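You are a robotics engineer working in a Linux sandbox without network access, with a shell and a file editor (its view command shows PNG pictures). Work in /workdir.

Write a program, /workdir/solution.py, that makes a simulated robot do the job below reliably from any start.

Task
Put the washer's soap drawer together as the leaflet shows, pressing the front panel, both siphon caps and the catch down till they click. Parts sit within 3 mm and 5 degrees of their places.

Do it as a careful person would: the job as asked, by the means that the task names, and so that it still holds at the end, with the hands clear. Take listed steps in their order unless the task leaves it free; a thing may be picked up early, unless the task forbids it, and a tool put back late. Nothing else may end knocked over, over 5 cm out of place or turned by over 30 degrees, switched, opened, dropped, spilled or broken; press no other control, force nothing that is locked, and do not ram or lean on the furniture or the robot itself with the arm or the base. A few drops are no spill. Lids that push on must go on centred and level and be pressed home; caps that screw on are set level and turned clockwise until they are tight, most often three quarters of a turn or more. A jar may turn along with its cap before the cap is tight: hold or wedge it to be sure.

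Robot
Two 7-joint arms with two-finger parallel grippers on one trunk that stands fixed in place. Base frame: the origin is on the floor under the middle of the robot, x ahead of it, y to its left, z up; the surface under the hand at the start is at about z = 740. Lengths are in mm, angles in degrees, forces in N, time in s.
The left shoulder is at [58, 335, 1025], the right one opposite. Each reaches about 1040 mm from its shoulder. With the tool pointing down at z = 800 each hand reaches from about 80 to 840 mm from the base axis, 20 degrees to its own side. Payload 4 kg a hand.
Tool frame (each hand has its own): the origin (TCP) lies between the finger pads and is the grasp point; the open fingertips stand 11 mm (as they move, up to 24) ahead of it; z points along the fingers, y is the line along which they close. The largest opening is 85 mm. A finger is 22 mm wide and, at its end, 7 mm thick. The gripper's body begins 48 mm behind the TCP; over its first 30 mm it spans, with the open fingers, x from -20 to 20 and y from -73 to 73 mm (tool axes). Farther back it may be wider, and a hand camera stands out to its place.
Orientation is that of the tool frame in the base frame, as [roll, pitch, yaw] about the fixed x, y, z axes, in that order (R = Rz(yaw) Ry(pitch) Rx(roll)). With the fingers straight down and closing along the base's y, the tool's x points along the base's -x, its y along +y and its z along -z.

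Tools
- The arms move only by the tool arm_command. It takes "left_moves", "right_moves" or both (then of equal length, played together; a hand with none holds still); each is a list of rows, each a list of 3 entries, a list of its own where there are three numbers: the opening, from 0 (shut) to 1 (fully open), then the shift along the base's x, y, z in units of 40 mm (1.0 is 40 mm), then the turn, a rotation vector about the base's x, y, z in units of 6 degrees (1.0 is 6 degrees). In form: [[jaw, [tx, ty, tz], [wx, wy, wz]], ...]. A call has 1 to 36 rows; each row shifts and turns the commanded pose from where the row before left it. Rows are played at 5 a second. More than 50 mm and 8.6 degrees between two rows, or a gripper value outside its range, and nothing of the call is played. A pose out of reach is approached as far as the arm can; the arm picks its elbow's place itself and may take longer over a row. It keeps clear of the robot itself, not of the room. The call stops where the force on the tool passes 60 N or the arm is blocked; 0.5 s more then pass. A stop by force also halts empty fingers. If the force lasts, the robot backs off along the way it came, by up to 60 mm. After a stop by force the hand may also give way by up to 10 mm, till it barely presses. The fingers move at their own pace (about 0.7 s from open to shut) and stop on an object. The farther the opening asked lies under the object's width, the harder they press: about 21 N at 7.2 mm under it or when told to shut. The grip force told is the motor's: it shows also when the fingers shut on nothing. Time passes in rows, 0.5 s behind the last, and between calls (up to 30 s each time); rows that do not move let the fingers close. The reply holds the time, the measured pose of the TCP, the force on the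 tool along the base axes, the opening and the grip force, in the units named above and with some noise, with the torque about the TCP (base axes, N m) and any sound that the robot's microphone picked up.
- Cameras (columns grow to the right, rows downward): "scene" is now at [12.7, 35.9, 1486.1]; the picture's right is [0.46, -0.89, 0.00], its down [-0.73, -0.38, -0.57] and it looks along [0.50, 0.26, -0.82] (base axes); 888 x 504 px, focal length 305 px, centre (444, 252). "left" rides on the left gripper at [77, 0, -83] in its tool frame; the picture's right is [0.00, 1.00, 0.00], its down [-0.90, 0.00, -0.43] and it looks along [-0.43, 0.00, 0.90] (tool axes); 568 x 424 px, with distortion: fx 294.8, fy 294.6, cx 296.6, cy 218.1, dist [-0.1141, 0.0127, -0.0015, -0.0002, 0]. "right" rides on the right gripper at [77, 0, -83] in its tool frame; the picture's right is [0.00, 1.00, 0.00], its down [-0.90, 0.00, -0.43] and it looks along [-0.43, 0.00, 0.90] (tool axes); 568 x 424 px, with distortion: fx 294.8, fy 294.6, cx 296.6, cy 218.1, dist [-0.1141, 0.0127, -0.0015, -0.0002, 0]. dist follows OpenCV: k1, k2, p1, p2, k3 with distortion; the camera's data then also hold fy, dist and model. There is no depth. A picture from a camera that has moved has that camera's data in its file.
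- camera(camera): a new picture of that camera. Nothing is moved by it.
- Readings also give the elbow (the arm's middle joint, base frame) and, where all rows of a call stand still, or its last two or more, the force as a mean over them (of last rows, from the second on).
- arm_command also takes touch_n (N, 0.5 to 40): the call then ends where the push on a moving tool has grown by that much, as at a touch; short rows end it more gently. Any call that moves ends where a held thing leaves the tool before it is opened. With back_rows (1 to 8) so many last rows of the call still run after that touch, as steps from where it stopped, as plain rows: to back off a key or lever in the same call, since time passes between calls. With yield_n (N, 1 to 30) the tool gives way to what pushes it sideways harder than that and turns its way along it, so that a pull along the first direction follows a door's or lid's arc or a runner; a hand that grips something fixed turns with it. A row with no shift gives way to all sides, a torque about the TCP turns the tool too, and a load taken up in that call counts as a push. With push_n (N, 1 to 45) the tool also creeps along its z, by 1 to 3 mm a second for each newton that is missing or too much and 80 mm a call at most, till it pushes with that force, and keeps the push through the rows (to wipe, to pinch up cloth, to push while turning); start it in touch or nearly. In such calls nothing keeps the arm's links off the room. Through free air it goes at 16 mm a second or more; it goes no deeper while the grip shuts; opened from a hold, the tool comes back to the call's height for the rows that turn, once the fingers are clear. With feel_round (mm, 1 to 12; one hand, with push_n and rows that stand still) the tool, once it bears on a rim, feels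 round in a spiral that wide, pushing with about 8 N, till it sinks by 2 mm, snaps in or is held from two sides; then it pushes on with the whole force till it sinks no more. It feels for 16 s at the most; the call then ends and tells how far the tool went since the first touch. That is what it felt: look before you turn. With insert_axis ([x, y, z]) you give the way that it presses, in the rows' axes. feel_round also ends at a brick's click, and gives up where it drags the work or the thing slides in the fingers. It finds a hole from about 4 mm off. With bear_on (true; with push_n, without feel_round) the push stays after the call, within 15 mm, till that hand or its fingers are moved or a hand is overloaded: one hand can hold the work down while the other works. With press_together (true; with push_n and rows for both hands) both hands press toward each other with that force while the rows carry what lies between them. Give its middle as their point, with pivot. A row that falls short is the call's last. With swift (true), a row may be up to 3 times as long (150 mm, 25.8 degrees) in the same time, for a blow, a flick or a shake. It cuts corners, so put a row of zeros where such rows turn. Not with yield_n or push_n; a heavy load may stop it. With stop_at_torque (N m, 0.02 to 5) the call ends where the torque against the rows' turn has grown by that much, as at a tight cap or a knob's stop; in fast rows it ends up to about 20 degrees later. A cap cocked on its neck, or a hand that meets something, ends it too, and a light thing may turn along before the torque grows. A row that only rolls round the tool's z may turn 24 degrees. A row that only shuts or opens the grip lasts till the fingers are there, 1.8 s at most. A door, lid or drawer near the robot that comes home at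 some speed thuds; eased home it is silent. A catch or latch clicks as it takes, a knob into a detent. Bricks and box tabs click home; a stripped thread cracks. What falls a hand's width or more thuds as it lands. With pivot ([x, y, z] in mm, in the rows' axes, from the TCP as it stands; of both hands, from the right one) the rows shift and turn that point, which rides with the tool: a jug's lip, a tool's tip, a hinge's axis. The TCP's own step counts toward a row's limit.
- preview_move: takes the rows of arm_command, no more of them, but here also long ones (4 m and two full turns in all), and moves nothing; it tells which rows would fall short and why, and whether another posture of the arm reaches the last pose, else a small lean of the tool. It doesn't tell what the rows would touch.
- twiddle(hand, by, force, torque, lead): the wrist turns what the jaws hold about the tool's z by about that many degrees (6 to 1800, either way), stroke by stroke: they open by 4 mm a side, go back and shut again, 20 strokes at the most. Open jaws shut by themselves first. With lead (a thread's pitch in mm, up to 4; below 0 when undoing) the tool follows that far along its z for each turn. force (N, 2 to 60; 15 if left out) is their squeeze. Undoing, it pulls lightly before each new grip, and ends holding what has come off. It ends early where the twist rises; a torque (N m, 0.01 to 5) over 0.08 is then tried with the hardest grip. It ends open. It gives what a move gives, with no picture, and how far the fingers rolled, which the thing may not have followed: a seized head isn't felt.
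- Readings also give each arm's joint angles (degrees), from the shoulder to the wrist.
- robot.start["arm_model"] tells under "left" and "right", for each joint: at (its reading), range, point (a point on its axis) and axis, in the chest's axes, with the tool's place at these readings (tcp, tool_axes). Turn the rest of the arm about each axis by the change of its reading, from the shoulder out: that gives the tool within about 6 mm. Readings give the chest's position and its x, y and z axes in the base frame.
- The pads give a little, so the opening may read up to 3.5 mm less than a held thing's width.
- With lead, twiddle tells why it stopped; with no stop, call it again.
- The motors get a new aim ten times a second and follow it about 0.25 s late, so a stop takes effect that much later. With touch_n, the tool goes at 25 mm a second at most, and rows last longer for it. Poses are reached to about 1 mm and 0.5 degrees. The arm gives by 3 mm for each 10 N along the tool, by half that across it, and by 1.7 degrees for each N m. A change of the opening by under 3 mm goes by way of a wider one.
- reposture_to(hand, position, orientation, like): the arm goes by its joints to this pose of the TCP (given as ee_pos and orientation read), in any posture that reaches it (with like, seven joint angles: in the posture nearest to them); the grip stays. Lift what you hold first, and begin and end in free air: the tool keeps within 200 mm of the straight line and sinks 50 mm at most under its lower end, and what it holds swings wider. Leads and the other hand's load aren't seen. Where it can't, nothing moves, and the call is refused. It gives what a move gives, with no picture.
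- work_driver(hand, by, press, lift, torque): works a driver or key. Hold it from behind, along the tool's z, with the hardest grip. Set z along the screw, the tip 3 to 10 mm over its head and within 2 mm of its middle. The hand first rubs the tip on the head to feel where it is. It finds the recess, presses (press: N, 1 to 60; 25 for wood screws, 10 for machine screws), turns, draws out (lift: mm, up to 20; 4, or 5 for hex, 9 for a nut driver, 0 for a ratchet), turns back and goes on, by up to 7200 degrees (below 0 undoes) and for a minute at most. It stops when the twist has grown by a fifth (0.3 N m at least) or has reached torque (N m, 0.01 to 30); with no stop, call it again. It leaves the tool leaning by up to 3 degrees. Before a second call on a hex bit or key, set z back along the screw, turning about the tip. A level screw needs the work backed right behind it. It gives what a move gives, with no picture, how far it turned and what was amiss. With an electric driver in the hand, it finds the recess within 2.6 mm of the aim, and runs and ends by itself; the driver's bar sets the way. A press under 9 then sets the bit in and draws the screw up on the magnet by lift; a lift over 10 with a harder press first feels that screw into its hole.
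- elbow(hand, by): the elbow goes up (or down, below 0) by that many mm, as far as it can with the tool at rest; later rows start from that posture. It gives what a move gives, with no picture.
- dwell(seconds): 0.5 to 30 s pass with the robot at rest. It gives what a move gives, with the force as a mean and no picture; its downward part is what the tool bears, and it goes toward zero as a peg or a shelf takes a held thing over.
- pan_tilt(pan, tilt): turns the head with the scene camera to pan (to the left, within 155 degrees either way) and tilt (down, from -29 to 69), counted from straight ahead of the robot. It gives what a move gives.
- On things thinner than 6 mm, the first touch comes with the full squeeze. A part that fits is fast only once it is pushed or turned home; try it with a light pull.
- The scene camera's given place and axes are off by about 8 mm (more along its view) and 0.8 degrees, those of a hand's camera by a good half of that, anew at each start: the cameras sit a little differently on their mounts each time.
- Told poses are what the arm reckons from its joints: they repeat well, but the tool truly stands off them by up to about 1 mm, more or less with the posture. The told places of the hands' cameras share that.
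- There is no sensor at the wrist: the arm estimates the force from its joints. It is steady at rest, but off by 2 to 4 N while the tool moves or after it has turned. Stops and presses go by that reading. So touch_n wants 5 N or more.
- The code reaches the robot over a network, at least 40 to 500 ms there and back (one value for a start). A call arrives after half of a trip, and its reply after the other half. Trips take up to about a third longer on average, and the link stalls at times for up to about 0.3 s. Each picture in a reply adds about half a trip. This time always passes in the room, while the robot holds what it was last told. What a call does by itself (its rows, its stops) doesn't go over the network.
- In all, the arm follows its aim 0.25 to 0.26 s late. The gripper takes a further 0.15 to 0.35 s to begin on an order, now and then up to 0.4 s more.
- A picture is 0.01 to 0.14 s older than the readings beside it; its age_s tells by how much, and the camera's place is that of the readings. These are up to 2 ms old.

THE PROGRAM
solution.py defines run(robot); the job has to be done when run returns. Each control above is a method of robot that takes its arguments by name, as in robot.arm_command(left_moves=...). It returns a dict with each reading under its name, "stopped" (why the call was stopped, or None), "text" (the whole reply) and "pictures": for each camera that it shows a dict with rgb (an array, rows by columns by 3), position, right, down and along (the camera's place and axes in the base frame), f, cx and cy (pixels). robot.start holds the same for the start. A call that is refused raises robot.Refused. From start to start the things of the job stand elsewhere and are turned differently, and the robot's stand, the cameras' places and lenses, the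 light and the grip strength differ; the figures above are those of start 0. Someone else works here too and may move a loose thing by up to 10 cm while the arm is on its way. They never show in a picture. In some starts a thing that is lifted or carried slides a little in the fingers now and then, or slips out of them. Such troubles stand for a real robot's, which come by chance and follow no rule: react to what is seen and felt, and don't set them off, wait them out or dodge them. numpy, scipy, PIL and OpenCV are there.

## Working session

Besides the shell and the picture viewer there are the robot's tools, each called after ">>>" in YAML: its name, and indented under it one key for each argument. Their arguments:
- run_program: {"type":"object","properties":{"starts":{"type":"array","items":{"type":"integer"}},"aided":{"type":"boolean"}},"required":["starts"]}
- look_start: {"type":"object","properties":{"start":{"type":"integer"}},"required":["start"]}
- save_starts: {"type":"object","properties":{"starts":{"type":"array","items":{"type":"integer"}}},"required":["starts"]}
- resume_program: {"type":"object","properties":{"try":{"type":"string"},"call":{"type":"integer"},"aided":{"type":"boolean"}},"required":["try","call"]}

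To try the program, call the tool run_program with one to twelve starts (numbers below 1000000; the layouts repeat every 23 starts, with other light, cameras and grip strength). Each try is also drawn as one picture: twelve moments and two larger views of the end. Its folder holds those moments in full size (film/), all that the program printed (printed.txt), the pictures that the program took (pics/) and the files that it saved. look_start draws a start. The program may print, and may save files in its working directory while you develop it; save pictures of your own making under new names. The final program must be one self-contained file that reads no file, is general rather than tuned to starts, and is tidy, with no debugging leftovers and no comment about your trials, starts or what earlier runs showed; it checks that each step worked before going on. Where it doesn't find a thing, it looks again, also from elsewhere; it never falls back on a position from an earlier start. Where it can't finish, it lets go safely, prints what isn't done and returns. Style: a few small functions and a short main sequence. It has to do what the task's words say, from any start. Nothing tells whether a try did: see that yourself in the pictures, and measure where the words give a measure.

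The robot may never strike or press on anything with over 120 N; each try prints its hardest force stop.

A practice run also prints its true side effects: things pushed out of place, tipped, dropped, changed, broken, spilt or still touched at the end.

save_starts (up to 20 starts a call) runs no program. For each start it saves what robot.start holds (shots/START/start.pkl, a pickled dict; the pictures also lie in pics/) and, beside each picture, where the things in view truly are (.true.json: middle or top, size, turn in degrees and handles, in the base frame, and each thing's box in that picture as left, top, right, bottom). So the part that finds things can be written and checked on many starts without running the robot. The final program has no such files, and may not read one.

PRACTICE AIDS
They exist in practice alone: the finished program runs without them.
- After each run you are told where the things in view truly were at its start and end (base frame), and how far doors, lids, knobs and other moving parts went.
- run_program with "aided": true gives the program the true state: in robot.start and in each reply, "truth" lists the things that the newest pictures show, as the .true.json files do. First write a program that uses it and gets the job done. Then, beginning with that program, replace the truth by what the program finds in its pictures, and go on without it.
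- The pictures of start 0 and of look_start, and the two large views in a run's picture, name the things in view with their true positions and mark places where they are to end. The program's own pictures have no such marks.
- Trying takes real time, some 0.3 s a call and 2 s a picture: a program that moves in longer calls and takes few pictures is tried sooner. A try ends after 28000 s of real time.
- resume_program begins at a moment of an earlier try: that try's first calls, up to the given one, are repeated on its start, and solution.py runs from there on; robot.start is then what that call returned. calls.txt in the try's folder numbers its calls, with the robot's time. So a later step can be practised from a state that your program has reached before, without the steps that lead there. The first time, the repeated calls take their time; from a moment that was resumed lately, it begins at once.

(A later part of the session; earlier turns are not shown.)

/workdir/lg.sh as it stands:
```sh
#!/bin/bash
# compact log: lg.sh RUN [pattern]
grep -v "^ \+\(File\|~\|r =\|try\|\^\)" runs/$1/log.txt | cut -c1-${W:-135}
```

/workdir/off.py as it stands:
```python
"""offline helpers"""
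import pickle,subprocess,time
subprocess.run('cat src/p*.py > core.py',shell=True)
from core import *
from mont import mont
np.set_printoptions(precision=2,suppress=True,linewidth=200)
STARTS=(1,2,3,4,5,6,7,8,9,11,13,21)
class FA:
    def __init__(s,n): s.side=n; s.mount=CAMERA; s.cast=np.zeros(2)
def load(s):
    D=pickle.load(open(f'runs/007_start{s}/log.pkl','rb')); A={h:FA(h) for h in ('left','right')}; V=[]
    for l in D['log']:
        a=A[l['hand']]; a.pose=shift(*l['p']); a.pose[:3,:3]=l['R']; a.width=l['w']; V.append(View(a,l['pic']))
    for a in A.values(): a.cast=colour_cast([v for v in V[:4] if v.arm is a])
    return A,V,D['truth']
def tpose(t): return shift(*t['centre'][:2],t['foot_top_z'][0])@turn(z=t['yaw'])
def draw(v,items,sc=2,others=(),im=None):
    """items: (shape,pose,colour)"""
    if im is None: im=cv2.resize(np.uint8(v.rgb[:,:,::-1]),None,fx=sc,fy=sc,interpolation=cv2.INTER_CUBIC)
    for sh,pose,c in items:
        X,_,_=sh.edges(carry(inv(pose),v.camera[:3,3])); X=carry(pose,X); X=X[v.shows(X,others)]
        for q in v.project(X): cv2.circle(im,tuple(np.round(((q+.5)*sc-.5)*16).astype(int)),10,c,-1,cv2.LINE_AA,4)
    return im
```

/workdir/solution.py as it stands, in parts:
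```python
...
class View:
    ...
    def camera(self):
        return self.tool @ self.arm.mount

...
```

>>> run_program:
  starts: [71,72,76,77]

```text
start 71: the program ran to its end; ended at 473 s after 267 calls; force stops 0; side effects: none; picture: runs/018_start71/film.png
truly, at the start (base frame, mm): soap drawer body middle [667.0, 112.0, 771.0], turned -12.0 degrees; blue grille middle [468.0, 175.0, 753.0], turned -27.0 degrees; yellow grille middle [760.0, -310.0, 753.0], turned 93.0 degrees; tablet sieve middle [471.0, -73.0, 762.0], turned -13.0 degrees; liquid gate middle [569.0, -134.0, 781.0], turned -92.0 degrees; powder comb middle [609.0, -135.0, 781.0], turned -92.0 degrees; blue siphon cap middle [787.0, 281.0, 758.0], turned -64.0 degrees; yellow siphon cap middle [709.0, -47.0, 758.0], turned 33.0 degrees; release catch middle [449.0, 323.0, 751.0], turned -86.0 degrees; drawer front panel middle [571.0, 379.0, 773.0], turned -43.0 degrees; small pine holder middle [589.0, -135.0, 753.0], turned -2.0 degrees
truly, at the end (base frame, mm): soap drawer body middle [670.0, 114.0, 771.0], turned -13.0 degrees; blue grille middle [661.0, 77.0, 801.0], turned 167.0 degrees; yellow grille middle [735.0, 150.0, 801.0], turned -13.0 degrees; tablet sieve middle [712.0, 54.0, 796.0], turned -13.0 degrees; liquid gate middle [610.0, 97.0, 779.0], turned -13.0 degrees; powder comb middle [631.0, 190.0, 779.0], turned 167.0 degrees; release catch middle [684.0, 174.0, 797.0], turned -13.0 degrees; drawer front panel middle [646.0, 12.0, 774.0], turned -13.0 degrees

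start 72: the program ran to its end; ended at 416 s after 247 calls; force stops 0; side effects: none; picture: runs/018_start72/film.png
truly, at the start (base frame, mm): soap drawer body middle [627.0, 33.0, 771.0], turned 96.0 degrees; blue grille middle [517.0, 193.0, 753.0], turned -83.0 degrees; yellow grille middle [445.0, -37.0, 753.0], turned 68.0 degrees; tablet sieve middle [524.0, -289.0, 762.0], turned -106.0 degrees; liquid gate middle [627.0, -221.0, 781.0], turned -102.0 degrees; powder comb middle [667.0, -229.0, 781.0], turned -102.0 degrees; blue siphon cap middle [719.0, 247.0, 758.0], turned -70.0 degrees; yellow siphon cap middle [582.0, -114.0, 758.0], turned 155.0 degrees; release catch middle [404.0, 280.0, 751.0], turned -103.0 degrees; drawer front panel middle [542.0, 368.0, 773.0], turned 27.0 degrees; small pine holder middle [647.0, -225.0, 753.0], turned -12.0 degrees
truly, at the end (base frame, mm): soap drawer body middle [622.0, 31.0, 771.0], turned 96.0 degrees; blue grille middle [660.0, 35.0, 801.0], turned -84.0 degrees; yellow grille middle [567.0, 80.0, 801.0], turned 96.0 degrees; tablet sieve middle [665.0, 91.0, 796.0], turned -84.0 degrees; liquid gate middle [658.0, -21.0, 779.0], turned -84.0 degrees; powder comb middle [564.0, -31.0, 779.0], turned -84.0 degrees; blue siphon cap middle [660.0, 35.0, 766.0], turned -68.0 degrees; yellow siphon cap middle [567.0, 80.0, 766.0], turned 103.0 degrees; release catch middle [561.0, 24.0, 797.0], turned -84.0 degrees; drawer front panel middle [727.0, 42.0, 774.0], turned 96.0 degrees
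Looking again: the yellow siphon cap is not where it was

start 76: the program ran to its end; ended at 440 s after 237 calls; force stops 0; side effects: none; picture: runs/018_start76/film.png
truly, at the start (base frame, mm): soap drawer body middle [716.0, 71.0, 771.0], turned -100.0 degrees; blue grille middle [587.0, 274.0, 753.0], turned -7.0 degrees; yellow grille middle [531.0, -5.0, 753.0], turned 83.0 degrees; tablet sieve middle [529.0, 141.0, 762.0], turned 91.0 degrees; liquid gate middle [680.0, -249.0, 781.0], turned -69.0 degrees; powder comb middle [717.0, -234.0, 781.0], turned -69.0 degrees; blue siphon cap middle [719.0, 256.0, 758.0], turned -68.0 degrees; yellow siphon cap middle [662.0, -102.0, 758.0], turned 96.0 degrees; release catch middle [503.0, 247.0, 751.0], turned -65.0 degrees; drawer front panel middle [690.0, 368.0, 773.0], turned 1.0 degrees; small pine holder middle [699.0, -242.0, 753.0], turned 21.0 degrees
truly, at the end (base frame, mm): soap drawer body middle [719.0, 71.0, 771.0], turned -100.0 degrees; blue grille middle [682.0, 78.0, 801.0], turned 80.0 degrees; yellow grille middle [759.0, 8.0, 801.0], turned 80.0 degrees; tablet sieve middle [662.0, 26.0, 796.0], turned 80.0 degrees; liquid gate middle [700.0, 131.0, 779.0], turned -100.0 degrees; powder comb middle [793.0, 113.0, 779.0], turned 80.0 degrees; blue siphon cap middle [682.0, 78.0, 766.0], turned 143.0 degrees; yellow siphon cap middle [759.0, 8.0, 766.0], turned 110.0 degrees; release catch middle [780.0, 60.0, 797.0], turned -101.0 degrees; drawer front panel middle [616.0, 90.0, 774.0], turned -100.0 degrees

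start 77: the program ran to its end; ended at 502 s after 268 calls; force stops 0; side effects: none; picture: runs/018_start77/film.png
truly, at the start (base frame, mm): soap drawer body middle [707.0, 103.0, 771.0], turned 92.0 degrees; blue grille middle [509.0, 136.0, 753.0], turned 20.0 degrees; yellow grille middle [494.0, -94.0, 753.0], turned -110.0 degrees; tablet sieve middle [798.0, -184.0, 762.0], turned 141.0 degrees; liquid gate middle [618.0, -79.0, 781.0], turned -96.0 degrees; powder comb middle [657.0, -83.0, 781.0], turned -96.0 degrees; blue siphon cap middle [741.0, 250.0, 758.0], turned 29.0 degrees; yellow siphon cap middle [793.0, -35.0, 758.0], turned -79.0 degrees; release catch middle [532.0, 276.0, 751.0], turned -80.0 degrees; drawer front panel middle [554.0, 388.0, 773.0], turned 153.0 degrees; small pine holder middle [638.0, -81.0, 753.0], turned -6.0 degrees
truly, at the end (base frame, mm): soap drawer body middle [662.0, 147.0, 771.0], turned 40.0 degrees; blue grille middle [686.0, 118.0, 801.0], turned 40.0 degrees; yellow grille middle [673.0, 220.0, 801.0], turned -140.0 degrees; tablet sieve middle [736.0, 145.0, 796.0], turned -140.0 degrees; liquid gate middle [640.0, 89.0, 779.0], turned -140.0 degrees; powder comb middle [578.0, 161.0, 779.0], turned -141.0 degrees; release catch middle [623.0, 194.0, 797.0], turned -140.0 degrees; drawer front panel middle [730.0, 66.0, 774.0], turned 40.0 degrees
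Looking again: the drawer body is not where it was
```

```bash
cd /workdir; for s in 71 72 76 77; do echo "== $s"; W=150 ./lg.sh 018_start$s | grep -v "   fit\|find \|TOUCH\|^ *[0-9.]* *> .* | *F"; done
```

```text
== 71
   0.0    joints left [27.0, 30.2, 50.8, 81.2, -23.4, 79.4, -155.7]
  26.6 leaflet [854.8  53.6 740.  -94.2   0. ]
  50.0 cal right True [-0.5  0.4 -0.4 -0.7  0.7 -1.2] [666.1 110.7 740.  -12.4   0. ]
  50.0 leaflet [855.5  57.9 740.  -94.3   0. ]
  70.5 cal left True [ 0.6  0.2 -0.2  3.7 -2.5 -3.7] [666.6 110.8 740.  -12.4   0. ]
  70.5 leaflet [850.8  57.4 740.  -93.5   0. ]
  70.5 PLAN front panel pick left w21 cost 3 tilts 0 0 seat cpu 0
  89.5   held 20.9 [-0.2  1.2  0.  -1.1 -0.4 -0.4]
  89.5 PLAN front panel held left w17 cost 3 tilts 0 1 seat cpu 0
 108.6   down 3.0 F [1.8 1.3 0.7] w 20.9
 108.6   press True F [1.8 1.3 0.7]
 111.7 PLAN yellow siphon cap pick right w21 cost 43 tilts 0 0 [ 477.5   65.5  740.  -125.1    0. ] cpu 5
 133.2   held 20.5 [ 0.5  0.1 -0.2  0.1  0.1  0.4]
 133.2 PLAN yellow siphon cap held right w16 cost 40 tilts 0 0 [477.5  65.5 740.  144.9   0. ] cpu 1
 149.4 SET DOWN [477.5  65.5 740.  144.9   0. ]
 149.4 PLAN yellow siphon cap pick left w21 cost 3 tilts 0 0 seat cpu 0
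 166.3   held 20.5 [-0.2  0.1  0.  -0.1  0.  -0.2]
 166.3 PLAN yellow siphon cap held left w16 cost 3 tilts 0 0 seat cpu 0
 183.5   down 1.7 F [ 0.1 -0.3  1.1] w 20.5
 186.3   press True F [0.2 0.5 0.2]
 189.5 PLAN blue siphon cap pick left w21 cost 11 tilts 8 8 seat cpu 0
 201.0   held 20.9 [-0.4  0.1  0.3 -0.2 -0.1  0.2]
 201.0 PLAN blue siphon cap held left w17 cost 4 tilts 8 8 seat cpu 0
 216.4   down 0.9 F [-2.6  2.1  6.8] w 20.9
 218.3   press True F [ 0.   1.3 -1.3]
 221.7 PLAN yellow grille pick right w6 cost 49 tilts 0 0 [ 503.1 -205.7  740.    75.     0. ] cpu 1
 239.7   held 5.9 [-0.4  0.1  0.1 -0.2 -1.6  1.4]
 239.7 PLAN yellow grille held right w2 cost 46 tilts 0 0 [ 503.1 -205.7  740.    75.     0. ] cpu 1
 253.9 SET DOWN [ 503.1 -205.7  740.    75.     0. ]
 253.9 PLAN yellow grille pick left w6 cost 11 tilts 0 0 seat cpu 0
 272.3   held 5.9 [-0.5 -0.1  0.1 -0.1 -0.7  1.1]
 272.3 PLAN yellow grille held left w2 cost 4 tilts 0 0 seat cpu 0
 285.4   down 0.4 F [-1.8  0.1  5.9] w 5.9
 290.0    off left [ 0.  -0.  -0.   0.   0.1  3.4] [713.  87. -83.]
 290.0 PLAN blue grille pick left w6 cost 2 tilts 0 0 seat cpu 0
 303.8   held 5.9 [ 0.2 -0.1  0.1  0.2 -0.3 -0.2]
 303.8 PLAN blue grille held left w2 cost 2 tilts 0 0 seat cpu 0
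 318.7   down 0.5 F [-1.2 -1.8  5.3] w 5.9
 323.2 PLAN powder comb pick left w26 cost 14 tilts 8 8 seat cpu 0
 333.9   held 26.0 [-1.3  0.6 -0.5 -0.5 -1.   0.2]
 333.9 PLAN powder comb held left w22 cost 5 tilts 9 9 seat cpu 0
 353.0   down 0.1 F [-0.9  0.5 -0.2] w 26.0
 356.1 PLAN liquid gate pick right w26 cost 6 tilts 0 0 seat cpu 0
 370.5   held 26.0 [-0.5 -0.   0.5  0.2 -0.8  0.2]
 370.5 PLAN liquid gate held right w22 cost 6 tilts 1 1 seat cpu 0
 388.6   down -0.5 F [-1.2 -0.5  7.4] w 26.0
 392.7 PLAN tablet sieve pick left w4 cost 12 tilts 8 8 seat cpu 0
 410.2   held 4.0 [-0.1 -0.9  0.1  0.4 -0.1 -0.1]
 410.2 PLAN tablet sieve held left w0 cost 7 tilts 8 9 seat cpu 0
 424.5   down 0.8 F [-2.   0.8  3.6] w 4.0
 428.1    off left [-0.   0.   0.  -1.  -0.4  4. ] [680.  70.  19.]
 428.1 PLAN release catch pick left w30 cost 2 tilts 0 0 seat cpu 0
 440.0   held 29.9 [-0.5  0.  -0.1  0.1  0.6 -0.9]
 440.0 PLAN release catch held left w26 cost 2 tilts 0 0 seat cpu 0
 453.3    > left  | heard: snap F [-1.9 -0.8  3.5]
 453.3   down 0.1 F [-1.9 -0.8  3.5] w 29.9
 453.3   press True F [-1.9 -0.8  3.5]
 472.9 END cpu 39
== 72
  12.0 leaflet [777.7  84.7 740.  -85.9   0. ]
  34.2 cal right True [-0.2 -0.1 -0.2 -5.1 -0.9  7. ] [625.7  33.9 740.   96.1   0. ]
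  34.2 leaflet [775.3  85.5 740.  -85.8   0. ]
  53.6 cal left True [-0.1  0.2 -0.3  1.1  5.8 -7.1] [626.1  32.8 740.   96.    0. ]
  53.6 leaflet [780.6  91.1 740.  -86.4   0. ]
  53.6 PLAN front panel pick left w21 cost 20 tilts 16 16 seat cpu 0
  74.0   held 20.9 [ 0.5 -0.3  0.   0.   0.4  0.7]
  74.0 PLAN front panel held left w17 cost 12 tilts 16 16 seat cpu 0
  93.3   down 1.8 F [1.6 0.1 0.8] w 20.9
  93.3   press True F [1.6 0.1 0.8]
  94.7    > left  | heard: pop F [1.  0.2 0.7]
  96.5 PLAN yellow siphon cap pick right w21 cost 4 tilts 0 0 seat cpu 0
 108.4 TROUBLE in pick_up the yellow siphon cap is not where it was
 125.6 leaflet [780.1  90.1 740.  -87.2   0. ]
 125.6 PLAN yellow siphon cap pick right w21 cost 4 tilts 0 0 seat cpu 0
 147.7   held 20.4 [-0.3  0.3  0.1 -0.6 -0.4 -0.4]
 147.7 PLAN yellow siphon cap held right w16 cost 4 tilts 0 1 seat cpu 0
 163.7   down 1.7 F [ 0.9 -0.5  1.1] w 20.4
 166.7    > right  | heard: snap F [-4.2 -3.4 13.2]
 166.7   press True F [-4.2 -3.4 13.2]
 167.7    off right [ 0.   0.  -0.   0.1 -0.1  4. ] [ 661.   67. -101.]
 171.4    off right [ 0.   0.   0.   0.4 -0.2  5.1] [ 668.   72. -100.]
 171.4 PLAN blue siphon cap pick left w21 cost 5 tilts 0 0 seat cpu 0
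 188.8   held 20.9 [-0.1 -0.2  0.   0.1  0.1 -0.3]
 188.8 PLAN blue siphon cap held left w17 cost 3 tilts 0 0 seat cpu 0
 204.6   down 1.3 F [-0.7  1.3  0.3] w 20.9
 207.6    > left  | heard: snap F [-3.5  1.9 11.8]
 207.6   press True F [-3.5  1.9 11.8]
 208.5    off left [ 0.   0.1  0.  -0.1  0.1  3.5] [680.  72. -81.]
 212.1    off left [-0.   0.  -0.   0.1  1.   5.2] [687.  77. -82.]
 212.1 PLAN yellow grille pick left w6 cost 1 tilts 0 0 seat cpu 0
 224.6   held 6.0 [ 0.9 -0.  -0.3 -0.1  0.5 -0. ]
 224.6 PLAN yellow grille held left w2 cost 0 tilts 0 1 seat cpu 0
 236.4   down 0.6 F [0.  1.6 0.4] w 6.0
 239.8 PLAN blue grille pick left w6 cost 3 tilts 0 0 seat cpu 0
 251.2   held 6.0 [ 0.2 -0.1  0.   0.1  0.1 -0.2]
 251.2 PLAN blue grille held left w2 cost 3 tilts 0 0 seat cpu 0
 256.2    > left  | heard: snap F [0.6 0.4 0.1]
 263.8   down 0.7 F [ 1.2  0.7 -0.1] w 6.0
 266.9 PLAN powder comb pick right w26 cost 1 tilts 0 0 seat cpu 0
 282.5   held 25.9 [ 1.3 -0.2 -0.   0.1  0.9  0.4]
 282.5 PLAN powder comb held right w22 cost 1 tilts 1 1 seat cpu 0
 300.8   down -0.1 F [-1.2 -0.6  1.3] w 25.9
 304.3 PLAN liquid gate pick right w26 cost 3 tilts 0 0 seat cpu 0
 313.7   held 25.9 [-1.1 -0.1 -0.3  0.1 -1.9  0.2]
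 313.7 PLAN liquid gate held right w22 cost 3 tilts 0 1 seat cpu 0
 330.9   down -0.2 F [-0.9 -1.7  4.7] w 25.9
 335.1 PLAN tablet sieve pick right w30 cost 20 tilts 8 8 seat cpu 0
 346.1   held 28.1 [ 0.1  0.3 -0.   0.1 -0.5 -1. ]
 346.1 PLAN tablet sieve held right w24 cost 10 tilts 8 8 seat cpu 0
 361.6   down 0.4 F [-0.5 -0.7  2.8] w 28.1
 364.8 PLAN release catch pick left w30 cost 0 tilts 0 0 seat cpu 0
 382.2   held 30.0 [ 0.2 -0.1 -0.1 -0.2  0.4  0.1]
 382.2 PLAN release catch held left w26 cost 0 tilts 0 0 seat cpu 0
 395.5   down 0.4 F [ 0.5 -1.2 -0.3] w 30.0
 395.5   press True F [ 0.5 -1.2 -0.3]
 416.2 END cpu 34
== 76
  14.2 leaflet [904.   97.9 740.  -82.7   0. ]
  40.1 cal right True [  0.   -0.1  -0.2   0.8  -1.  -11.1] [ 715.6   70.7  740.  -100.4    0. ]
  40.1 leaflet [906.8  99.8 740.  -82.5   0. ]
  63.3 cal left True [-0.1 -0.   0.3 -2.6 -1.4  4.6] [ 715.5   71.4  740.  -100.3    0. ]
  63.3 leaflet [904.4  93.9 740.  -81.9   0. ]
  63.3 PLAN front panel pick left w21 cost 2 tilts 0 0 seat cpu 0
  84.0   held 20.8 [ 0.3 -0.2  0.1  1.1  0.5  0.1]
  84.0 PLAN front panel held left w17 cost 1 tilts 0 0 seat cpu 0
 104.6   down 4.9 F [-0.9 -1.1 -0.3] w 20.8
 107.6    > left  | heard: snap F [-1.9  0.9 12.3]
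 107.6   press True F [-1.9  0.9 12.3]
 108.7    off left [-0.  -0.  -0.  -0.  -0.   3.7] [617.  62. -66.]
 110.6    > left  | heard: pop F [0.1 1.  1. ]
 112.5    off left [-0.3  0.6  0.  -1.3  0.5  4.5] [627.  68. -66.]
 112.5 PLAN yellow siphon cap pick right w21 cost 28 tilts 24 24 seat cpu 0
 130.1   held 20.5 [ 0.  -0.2 -0.3  0.6  0.6 -0.1]
 130.1 PLAN yellow siphon cap held right w16 cost 16 tilts 24 24 seat cpu 0
 147.0   down 1.1 F [-1.2 -0.6  5.3] w 20.5
 149.7   press True F [-0.1  0.   0.4]
 153.1 PLAN blue siphon cap pick left w21 cost 5 tilts 0 0 seat cpu 0
 172.2   held 20.8 [ 0.1  0.   0.  -0.7  0.2 -0.5]
 172.2 PLAN blue siphon cap held left w17 cost 3 tilts 0 0 seat cpu 0
 191.6   down 1.0 F [-0.2  0.9  7.4] w 20.8
 193.4   press True F [-0.4  0.1  1.9]
 197.0 PLAN yellow grille pick left w6 cost 19 tilts 16 16 seat cpu 0
 211.8   held 5.9 [-0.6  0.4  0.4 -0.2 -1.2  0.4]
 211.8 PLAN yellow grille held left w2 cost 11 tilts 16 15 seat cpu 0
 225.5   down 1.0 F [-1.   0.1  5.3] w 5.9
 230.0 PLAN blue grille pick left w6 cost 3 tilts 0 0 seat cpu 0
 243.8   held 5.9 [-0.1 -0.2  0.1  0.1 -0.4 -0.2]
 243.8 PLAN blue grille held left w2 cost 3 tilts 0 0 seat cpu 0
 258.2   down 0.8 F [-0.8  1.   6.7] w 5.9
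 260.9    off left [-0.   0.   0.  -0.1  0.   3.1] [683.  75.  19.]
 262.7 PLAN powder comb pick right w4 cost 71 tilts 56 56 seat cpu 1
 275.2    joints right [55.6, 87.3, 88.0, 54.6, -32.2, 73.8, -78.9]
 276.8    joints right [56.1, 88.0, 87.5, 55.6, -32.5, 72.3, -78.8]
 279.1    joints right [55.8, 89.9, 86.5, 55.2, -33.0, 71.3, -80.5]
 280.9    joints right [55.5, 89.7, 86.4, 54.7, -32.8, 71.8, -80.2]
 282.6    joints right [55.7, 87.3, 88.6, 54.9, -33.0, 73.6, -77.4]
 282.6   held 4.0 [ 0.3 -0.2 -0.2 -0.4 -0.1 -0.8]
 282.6 PLAN powder comb held right w0 cost 34 tilts 56 56 seat cpu 0
 307.9   down -1.3 F [-1.7 -1.2  3.7] w 4.0
 311.7 PLAN liquid gate pick right w26 cost 30 tilts 24 24 seat cpu 0
 323.4   held 26.0 [-1.2  0.2  0.2 -0.5 -1.  -0.7]
 323.4 PLAN liquid gate held right w22 cost 18 tilts 24 23 seat cpu 0
 327.6    joints right [49.9, 71.4, 59.6, 17.6, -40.4, 83.1, -44.3]
 329.8    joints right [55.6, 71.3, 62.0, 29.7, -40.5, 74.3, -42.4]
 331.2    joints right [55.9, 71.3, 61.7, 30.6, -40.6, 73.5, -41.6]
 332.8    joints right [55.4, 71.3, 61.3, 30.4, -40.9, 73.7, -41.5]
 335.7    joints right [55.6, 72.0, 61.2, 30.8, -40.7, 73.0, -41.6]
 343.2    joints right [56.9, 74.5, 59.8, 35.0, -40.8, 67.4, -41.2]
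 343.2   down -0.6 F [-1.1  0.5  5. ] w 26.0
 344.3    joints right [56.9, 74.4, 59.8, 35.0, -40.8, 67.4, -41.2]
 345.8    joints right [56.9, 74.5, 59.7, 35.2, -40.9, 67.1, -41.2]
 347.7    joints right [55.7, 71.9, 61.8, 30.8, -41.3, 73.2, -41.4]
 347.7 PLAN tablet sieve pick left w4 cost 3 tilts 0 0 seat cpu 0
 366.1   held 4.0 [-0.1  1.4  0.1 -1.5  0.4 -0.2]
 366.1 PLAN tablet sieve held left w0 cost 3 tilts 0 1 seat cpu 0
 381.5   down 1.4 F [-0.9 -0.9  1.6] w 4.0
 384.8 PLAN release catch pick left w30 cost 19 tilts 16 16 seat cpu 0
 399.4   held 30.1 [-0.4  0.1  0.2  0.3 -0.5  0. ]
 399.4 PLAN release catch held left w26 cost 11 tilts 16 15 seat cpu 0
 414.3   down 0.6 F [-0.2 -1.3 -0.4] w 30.1
 414.3   press True F [-0.2 -1.3 -0.4]
 439.6 END cpu 29
== 77
   0.0    joints left [131.0, -36.2, 91.7, 80.9, 36.6, 96.3, 145.7]
  18.8 leaflet [872.7  93.7 740.  -79.    0. ]
  44.8 cal right True [-0.  -0.1 -0.3  4.4  5.5 -1.4] [706.7 103.4 740.   92.3   0. ]
  44.8 leaflet [873.3 102.3 740.  -78.8   0. ]
  66.2 cal left True [-0.3  0.1 -0.1  3.9 -2.6 -2.1] [706.3 104.7 740.   92.3   0. ]
  66.2 leaflet [875.3 102.6 740.  -78.8   0. ]
  80.8 TROUBLE in draw_body_near the drawer body is not where it was
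  97.8 leaflet [876.2 101.  740.  -78.7   0. ]
 134.8 BODY SLID [664.1 145.4 739.5  39.9   0.3] cpu 1
 149.8 leaflet [875.9  98.7 740.  -78.2   0. ]
 149.8 PLAN front panel pick left w21 cost 12 tilts 8 8 seat cpu 0
 177.2   held 21.2 [ 0.2  0.1 -0.3 -0.2  0.4 -0.6]
 177.2 PLAN front panel held left w17 cost 8 tilts 8 8 seat cpu 0
 199.0   down 0.6 F [1.3 1.2 6.1] w 20.8
 201.6   press True F [-0.6  0.   1. ]
 205.0 PLAN yellow siphon cap pick left w21 cost 27 tilts 24 24 seat cpu 0
 219.8   held 20.8 [ 0.7  0.2 -0.2 -0.   0.1 -0.1]
 219.8 PLAN yellow siphon cap held left w17 cost 12 tilts 24 23 seat cpu 0
 236.7   down 1.3 F [-0.9  2.6  0.8] w 20.8
 239.2   press True F [-0.7  0.2  0.4]
 242.5 PLAN blue siphon cap pick left w21 cost 5 tilts 0 0 seat cpu 0
 257.1   held 20.8 [-0.6  0.4 -0.   0.  -0.3 -0.9]
 257.1 PLAN blue siphon cap held left w17 cost 2 tilts 0 0 seat cpu 0
 273.1   down 1.0 F [-0.8 -1.   0.7] w 20.8
 276.1    > left  | heard: snap F [-4.2  2.1 12.7]
 276.1   press True F [-4.2  2.1 12.7]
 277.3    off left [ 0.  -0.  -0.  -0.  -0.   3.8] [662.  68. -84.]
 281.0    off left [0.  0.  0.  0.4 0.3 4.7] [669.  73. -84.]
 281.0 PLAN yellow grille pick left w6 cost 3 tilts 0 0 seat cpu 0
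 294.3   held 6.1 [ 0.4  0.   0.  -0.1 -1.1  0.3]
 294.3 PLAN yellow grille held left w2 cost 1 tilts 0 0 seat cpu 0
 308.4   down 0.6 F [-1.4  0.7  5.6] w 6.1
 313.1 PLAN blue grille pick left w30 cost 8 tilts 0 0 seat cpu 0
 325.4   held 30.0 [ 0.   0.6 -0.3 -0.6  0.  -0.5]
 325.4 PLAN blue grille held left w26 cost 2 tilts 0 1 seat cpu 0
 338.7   down 0.1 F [0.3 0.4 5.9] w 30.0
 343.1 PLAN powder comb pick left w26 cost 13 tilts 8 8 seat cpu 0
 353.6   held 26.0 [-0.8 -0.4  0.3  0.4 -0.2  0.1]
 353.6 PLAN powder comb held left w22 cost 4 tilts 8 9 seat cpu 0
 372.9   down -0.1 F [-0.5 -0.4  0.4] w 26.0
 376.2 PLAN liquid gate pick left w26 cost 6 tilts 0 0 seat cpu 0
 386.4   held 26.0 [ 0.7  0.4  0.1 -0.5  0.5  1. ]
 386.4 PLAN liquid gate held left w22 cost 1 tilts 1 1 seat cpu 0
 405.4   down -0.0 F [-0.3  0.1  1. ] w 26.0
 408.6 PLAN tablet sieve pick right w4 cost 33 tilts 24 24 seat cpu 0
 426.5   held 4.0 [-0.2  0.2 -0.1  0.1 -0.1 -1. ]
 426.5 PLAN tablet sieve held right w0 cost 18 tilts 24 24 seat cpu 0
 441.8   down 0.1 F [-1.6 -0.5  5.6] w 4.0
 446.1 PLAN release catch pick left w30 cost 0 tilts 0 0 seat cpu 0
 465.2   held 30.0 [-0.3  0.  -0.2  0.1  0.2 -0.3]
 465.2 PLAN release catch held left w26 cost 0 tilts 0 0 seat cpu 0
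 478.9   down 0.7 F [ 0.3 -0.4 -0.3] w 30.0
 478.9   press True F [ 0.3 -0.4 -0.3]
 502.3 END cpu 55
```

View /workdir/runs/018_start77/film.png

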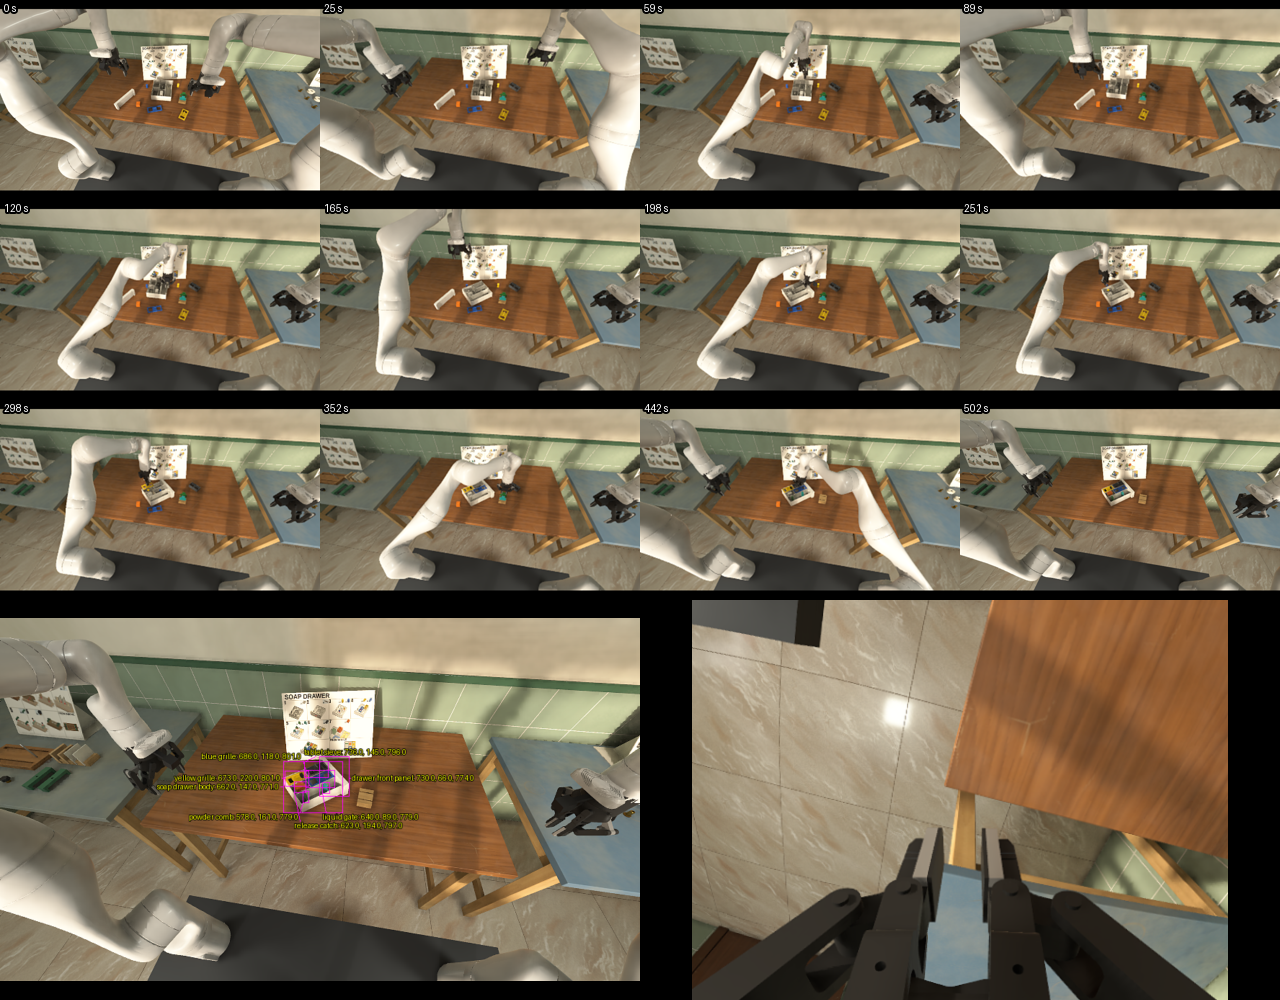

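```bash
cd /workdir && grep -h -o "heard: [a-z, ]*" runs/*/log.txt | sort | uniq -c; grep -n "heard: [^s]" runs/*/log.txt | cut -c1-170; W=200 ./lg.sh 018_start72 | sed -n '/PLAN front panel held/,/PLAN yellow siphon/p' | head -40;  W=200 ./lg.sh 018_start72 | sed -n '/PLAN blue grille held/,/PLAN powder/p' | head -40
```

```text
      3 heard: pop 
     71 heard: snap
     17 heard: snap 
runs/018_start72/log.txt:43:  94.7    > left  | heard: pop F [1.  0.2 0.7]
runs/018_start72/log.txt:259: 361.6    > right stopped in row 16 (right hand): TOUCH | heard: pop F [-0.5 -0.7  2.8]
runs/018_start76/log.txt:45: 110.6    > left  | heard: pop F [0.1 1.  1. ]
  74.0 PLAN front panel held left w17 cost 12 tilts 16 16 seat cpu 0
  77.9    fit front panel v [13] [ 0.2  0.3  0.   0.1  0.8 -0.4] 0.86
  77.9    fit front panel v [13] [-0.2 -0.2  0.   0.2  0.  -0.1] 0.83
  77.9    fit front panel v [13] [-0.1 -0.1  0.   0.1  0.  -0.1] 0.84
  77.9    fit drawer body v [13] [-0.1  0.  -0.   0.1 -0.3 -0.4] 0.83
  79.9    fit front panel v [14] [ 0.2  0.3 -0.   0.   0.8 -0.4] 0.85
  79.9    fit front panel v [14] [ 0.   0.  -0.  -0.   0.  -0.1] 0.84
  79.9    fit front panel v [14] [ 0.   0.  -0.  -0.   0.  -0.1] 0.84
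  79.9    fit drawer body v [14] [-0.   0.1  0.   0.1  0.1 -0.3] 0.83
  81.2    fit front panel v [15] [ 0.2  0.3 -0.   0.   0.8 -0.4] 0.84
  81.2    fit front panel v [15] [-0.   0.  -0.  -0.   0.  -0.1] 0.84
  81.2    fit front panel v [15] [-0.   0.  -0.  -0.   0.  -0.1] 0.84
  81.2    fit drawer body v [15] [-0.1  0.  -0.1 -0.1  0.1 -0.7] 0.84
  82.6    fit front panel v [16] [ 0.3  0.3 -0.   0.   0.8 -0.4] 0.84
  82.6    fit front panel v [16] [-0.   0.   0.  -0.   0.  -0.1] 0.84
  82.6    fit front panel v [16] [-0.   0.   0.  -0.   0.  -0.1] 0.84
  82.6    fit drawer body v [16] [ 0.   0.1  0.  -0.3  0.2 -0.5] 0.85
  93.3    > left stopped in row 36 (left hand): TOUCH | heard: snap F [1.6 0.1 0.8]
  93.3   down 1.8 F [1.6 0.1 0.8] w 20.9
  93.3   press True F [1.6 0.1 0.8]
  94.7    > left  | heard: pop F [1.  0.2 0.7]
  96.5    fit drawer body v [17] [-0.1  0.   0.3 -2.7 -1.4 -0.6] 0.85
  96.5 PLAN yellow siphon cap pick right w21 cost 4 tilts 0 0 seat cpu 0
 251.2 PLAN blue grille held left w2 cost 3 tilts 0 0 seat cpu 0
 254.2    fit blue grille v [50] [-0.   0.3  0.  -0.  -0.4 -0.3] 0.70
 254.2    fit blue grille v [50] [-0.1  0.1  0.1  0.  -0.1 -0.1] 0.69
 254.2    fit blue grille v [50] [-0.1  0.1  0.1  0.1 -0.1 -0.1] 0.69
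 254.2    fit drawer body v [50] [-0.   0.1 -0.2  0.3  0.  -0.4] 1.00
 256.2    > left  | heard: snap F [0.6 0.4 0.1]
 256.2    fit blue grille v [51] [ 0.   0.1  0.  -0.  -0.3 -0.3] 0.64
 256.2    fit blue grille v [51] [-0.  0.  0.  0. -0. -0.] 0.63
 256.2    fit blue grille v [51] [-0.   0.1  0.   0.  -0.  -0. ] 0.58
 256.2    fit drawer body v [51] [-0.   0.   0.1 -0.3  0.1 -0.4] 0.97
 257.5    fit blue grille v [52] [ 0.  -0.3 -0.  -0.3 -0.3 -0.4] 0.67
 257.5    fit blue grille v [52] [ 0.  -0.5 -0.   0.2  0.  -0.3] 0.66
 257.5    fit blue grille v [52] [ 0.  -0.3  0.   0.1  0.  -0.3] 0.68
 257.5    fit drawer body v [52] [ 0.1  0.  -0.1 -0.2 -0.2 -0.4] 0.99
 258.9    fit blue grille v [53] [ 0.1  0.2  0.  -0.4 -0.3 -0.2] 0.61
 258.9    fit blue grille v [53] [-0.  -0.6  0.   0.5 -0.  -0.5] 0.53
 258.9    fit blue grille v [53] [-0.  -0.   0.   0.4 -0.  -0.2] 0.53
 258.9    fit drawer body v [53] [-0.2 -0.   0.2  0.   0.2 -0.2] 0.98
 263.8    > left stopped in row 6 (left hand): TOUCH |  F [ 1.2  0.7 -0.1]
 263.8   down 0.7 F [ 1.2  0.7 -0.1] w 6.0
 266.9    fit drawer body v [54] [-0.1  0.1 -0.   0.6 -0.2 -0.1] 0.94
 266.9    fit blue grille v [54] [ 0.2 -0.4 -0.2  0.1  0.2  0.6] 0.84
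 266.9 PLAN powder comb pick right w26 cost 1 tilts 0 0 seat cpu 0
```

```bash
cd /workdir && ls runs/018_start72 | grep -v "^v" ; sed -n 48,62p runs/018_start72/calls.txt | cut -c1-260
```

```text
calls.txt
film
film.png
log.txt
pics
printed.txt
solution.py
48 96.6 s camera
49 103.6 s arm_command
50 108.4 s arm_command
51 108.5 s camera
52 109.3 s arm_command
53 110.9 s arm_command
54 117.5 s arm_command
55 117.6 s camera
56 120.0 s arm_command
57 120.1 s camera
58 123.0 s arm_command
59 123.1 s camera
60 125.6 s arm_command
61 125.7 s camera
62 134.4 s arm_command
```

```bash
cd /workdir && sed -n 38,48p runs/018_start72/calls.txt | cut -c1-260; grep -n "def let_go" -A12 src_v1/p6*.py; grep -n "def press" -A14 src_v1/p6*.py; python3 -c "
import json;d=json.load(open('shots/0/'+[f for f in __import__('os').listdir('shots/0') if 'true' in f][0]));print(json.dumps(d)[:900])"; grep -c . runs/017_start55/log.txt; grep -h "heard" runs/017_start55/log.txt
```

```text
38 79.9 s arm_command
39 80.0 s camera
40 81.2 s arm_command
41 81.2 s camera
42 82.6 s arm_command
43 82.7 s camera
44 85.4 s arm_command
45 93.3 s arm_command
46 94.7 s arm_command
47 96.5 s arm_command
48 96.6 s camera
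146:def let_go(arm):
147-    """Eases any push, opens the fingers and lifts them away."""
148-    if arm.force[2] > 4:
149-        arm.move(shift(z=0.3 * arm.force[2]) @ arm.pose)
150-    arm.load = None
151-    arm.grip(arm.width + GAP)
152-    arm.move(shift(z=50) @ arm.pose, 10)
153-
154-
155-def set_down(scene, arm, goal):
156-    travel(scene, arm, overhead(arm.bulk(), goal @ inv(arm.hold)))
157-    measure_hold(arm, arm.look())
158-    arm.move(shift(z=12) @ goal @ inv(arm.hold), 15)
267:def press(arm):
268-    """Presses harder and harder until the part clicks."""
269-    for force in (16, 28, 40):
270-        if not arm.clicked:
271-            arm.move(shift(z=-4 - force / 2.5) @ arm.pose, 1, touch_n=np.clip(force - arm.force[2], 5, 40))
272-            note('press %d' % force, arm, DEV['home'])
273-    return arm.clicked
274-
275-
276-def insert(scene, arm):
277-    """Puts the part into its seat; where it catches on the way, it is lifted and tried a little aside."""
278-    part = arm.load
279-    goal = easiest_seat(scene, arm)
280-    seat = inv(scene.body.pose) @ goal
281-    travel(scene, arm, overhead(arm.bulk(), goal @ inv(arm.hold)))
272
 100.5    > left  | heard: snap
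 144.9    > right  | heard: snap
 189.7    > left stopped in row 12 (left hand): TOUCH | heard: snap
 471.6    > left  | heard: snapTraceback (most recent call last):
  File "<string>", line 2, in <module>
    import json;d=json.load(open('shots/0/'+[f for f in __import__('os').listdir('shots/0') if 'true' in f][0]));print(json.dumps(d)[:900])
                                            ~~~~~~~~~~~~~~~~~~~~~~~~~~~~~~~~~~~~~~~~~~~~~~~~~~~~~~~~~~~~~~~^^^
IndexError: list index out of range
```

```bash
cd /workdir && python3 vw.py 018_start72 1.5 2 - 16 17 51r 54r && echo ok
```

```text
ok
```

View /workdir/v/a.png

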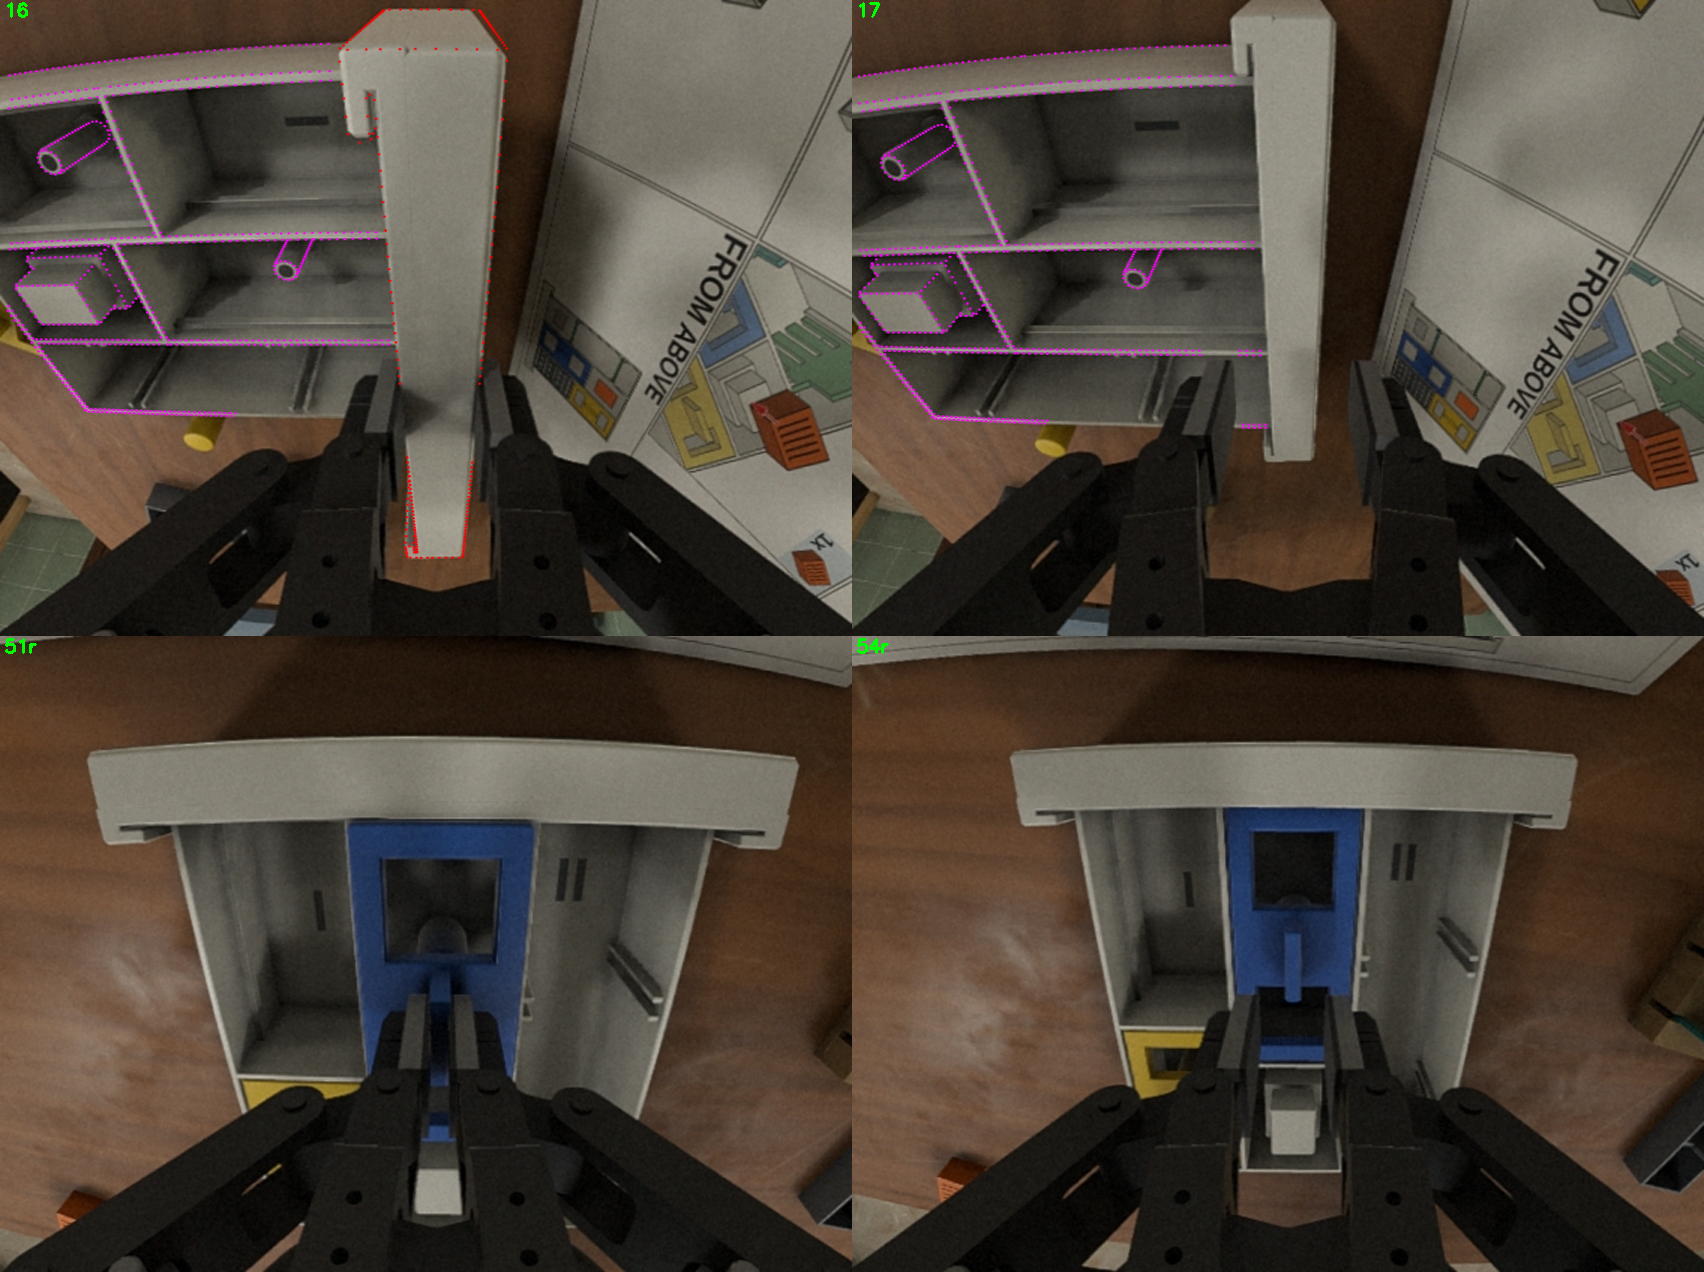

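```bash
cd /workdir && cat > e5.py <<'EOF'

def rel(tr):
    T={t['name']:t for t in tr} if isinstance(tr,list) else tr
    return T
def run(robot):
    np.set_printoptions(precision=2,suppress=True,linewidth=200)
    def show(tag,r):
        print(tag, repr(r.get('text'))[-330:])
    def truth(tag):
        r=robot.camera(camera='left'); tr=r.get('truth')
        T=rel(tr)
        for n in ('soap drawer body','drawer front panel'):
            if n in T: print(tag,n,{k:v for k,v in T[n].items() if k not in ('box','name')})
    show('start',robot.start)
    truth('a')
    for j in (24,28,35):
        r=robot.arm_command(left_moves=[[j/85,[0,0,0],[0,0,0]]]*2); print(j,r['left_gripper_width'],r['left_contact_force'],[l for l in r['text'].split('\n') if 'heard' in l]); truth(j)
    r=robot.arm_command(left_moves=[[35/85,[0,0,.5],[0,0,0]]]*3); print([l for l in r['text'].split('\n') if 'heard' in l]); truth('up')
EOF
cat src/p1*.py e5.py > solution.py
```

```text
(no output)
```

>>> resume_program:
  try: "018_start72"
  call: 45
  aided: true

```text
start 72: the program ran to its end; ended at 99 s after 9 calls; force stops 0; side effects: none; picture: runs/019_start72/film.png
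truly, at the start (base frame, mm): soap drawer body middle [627.0, 33.0, 771.0], turned 96.0 degrees; blue grille middle [517.0, 193.0, 753.0], turned -83.0 degrees; yellow grille middle [445.0, -37.0, 753.0], turned 68.0 degrees; tablet sieve middle [524.0, -289.0, 762.0], turned -106.0 degrees; liquid gate middle [627.0, -221.0, 781.0], turned -102.0 degrees; powder comb middle [667.0, -229.0, 781.0], turned -102.0 degrees; blue siphon cap middle [719.0, 247.0, 758.0], turned -70.0 degrees; yellow siphon cap middle [582.0, -114.0, 758.0], turned 155.0 degrees; release catch middle [404.0, 280.0, 751.0], turned -103.0 degrees; drawer front panel middle [542.0, 368.0, 773.0], turned 27.0 degrees; small pine holder middle [647.0, -225.0, 753.0], turned -12.0 degrees
truly, at the end (base frame, mm): soap drawer body middle [623.0, 32.0, 771.0], turned 96.0 degrees; blue grille middle [517.0, 193.0, 753.0], turned -83.0 degrees; yellow grille middle [445.0, -37.0, 753.0], turned 68.0 degrees; tablet sieve middle [524.0, -289.0, 762.0], turned -106.0 degrees; liquid gate middle [627.0, -221.0, 781.0], turned -102.0 degrees; powder comb middle [667.0, -229.0, 781.0], turned -102.0 degrees; blue siphon cap middle [719.0, 247.0, 758.0], turned -70.0 degrees; yellow siphon cap middle [582.0, -114.0, 758.0], turned 155.0 degrees; release catch middle [404.0, 280.0, 751.0], turned -103.0 degrees; drawer front panel middle [727.0, 44.0, 774.0], turned 96.0 degrees; leaflet middle [875.0, 102.0, 873.0], turned -87.0 degrees; small pine holder middle [647.0, -225.0, 753.0], turned -12.0 degrees
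start 's z of: [300.0, -80.0]\nchest position: [0.1, 0.1, 1024.8]\nchest axes: [[1.0, 0.0, 0.0], [0.0, 1.0, 0.0], [0.0, 0.0, 1.0]]\nhead pan, tilt: [7.6, 54.2]\nheard: snap\nstopped in row 36 (left hand): the force on the tool changed by as much as was asked; the commanded pose now lies on the row's line, as far along as the tool got"
a soap drawer body {'centre': [623.0, 32.0, 771.0], 'size': [184.0, 200.0, 62.0], 'yaw': 96.0, 'tilt': 0, 'foot_top_z': [740.0, 802.0]}
a drawer front panel {'centre': [728.0, 43.0, 774.0], 'size': [200.0, 26.0, 66.0], 'yaw': 96.0, 'tilt': 0, 'foot_top_z': [741.0, 807.0]}
24 24.5 [1.2, -0.3, 0.3] ['heard: pop']
24 soap drawer body {'centre': [623.0, 32.0, 771.0], 'size': [184.0, 200.0, 62.0], 'yaw': 96.0, 'tilt': 0, 'foot_top_z': [740.0, 802.0]}
24 drawer front panel {'centre': [727.0, 44.0, 774.0], 'size': [200.0, 26.0, 66.0], 'yaw': 96.0, 'tilt': 0, 'foot_top_z': [741.0, 807.0]}
28 28.3 [1.1, -0.3, 0.3] []
28 soap drawer body {'centre': [623.0, 32.0, 771.0], 'size': [184.0, 200.0, 62.0], 'yaw': 96.0, 'tilt': 0, 'foot_top_z': [740.0, 802.0]}
28 drawer front panel {'centre': [727.0, 44.0, 774.0], 'size': [200.0, 26.0, 66.0], 'yaw': 96.0, 'tilt': 0, 'foot_top_z': [741.0, 807.0]}
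35 35.3 [1.3, -0.2, 0.1] []
35 soap drawer body {'centre': [623.0, 32.0, 771.0], 'size': [184.0, 200.0, 62.0], 'yaw': 96.0, 'tilt': 0, 'foot_top_z': [740.0, 802.0]}
35 drawer front panel {'centre': [727.0, 44.0, 774.0], 'size': [200.0, 26.0, 66.0], 'yaw': 96.0, 'tilt': 0, 'foot_top_z': [741.0, 807.0]}
[]
up soap drawer body {'centre': [623.0, 32.0, 771.0], 'size': [184.0, 200.0, 62.0], 'yaw': 96.0, 'tilt': 0, 'foot_top_z': [740.0, 802.0]}
up drawer front panel {'centre': [727.0, 44.0, 774.0], 'size': [200.0, 26.0, 66.0], 'yaw': 96.0, 'tilt': 0, 'foot_top_z': [741.0, 807.0]}
```

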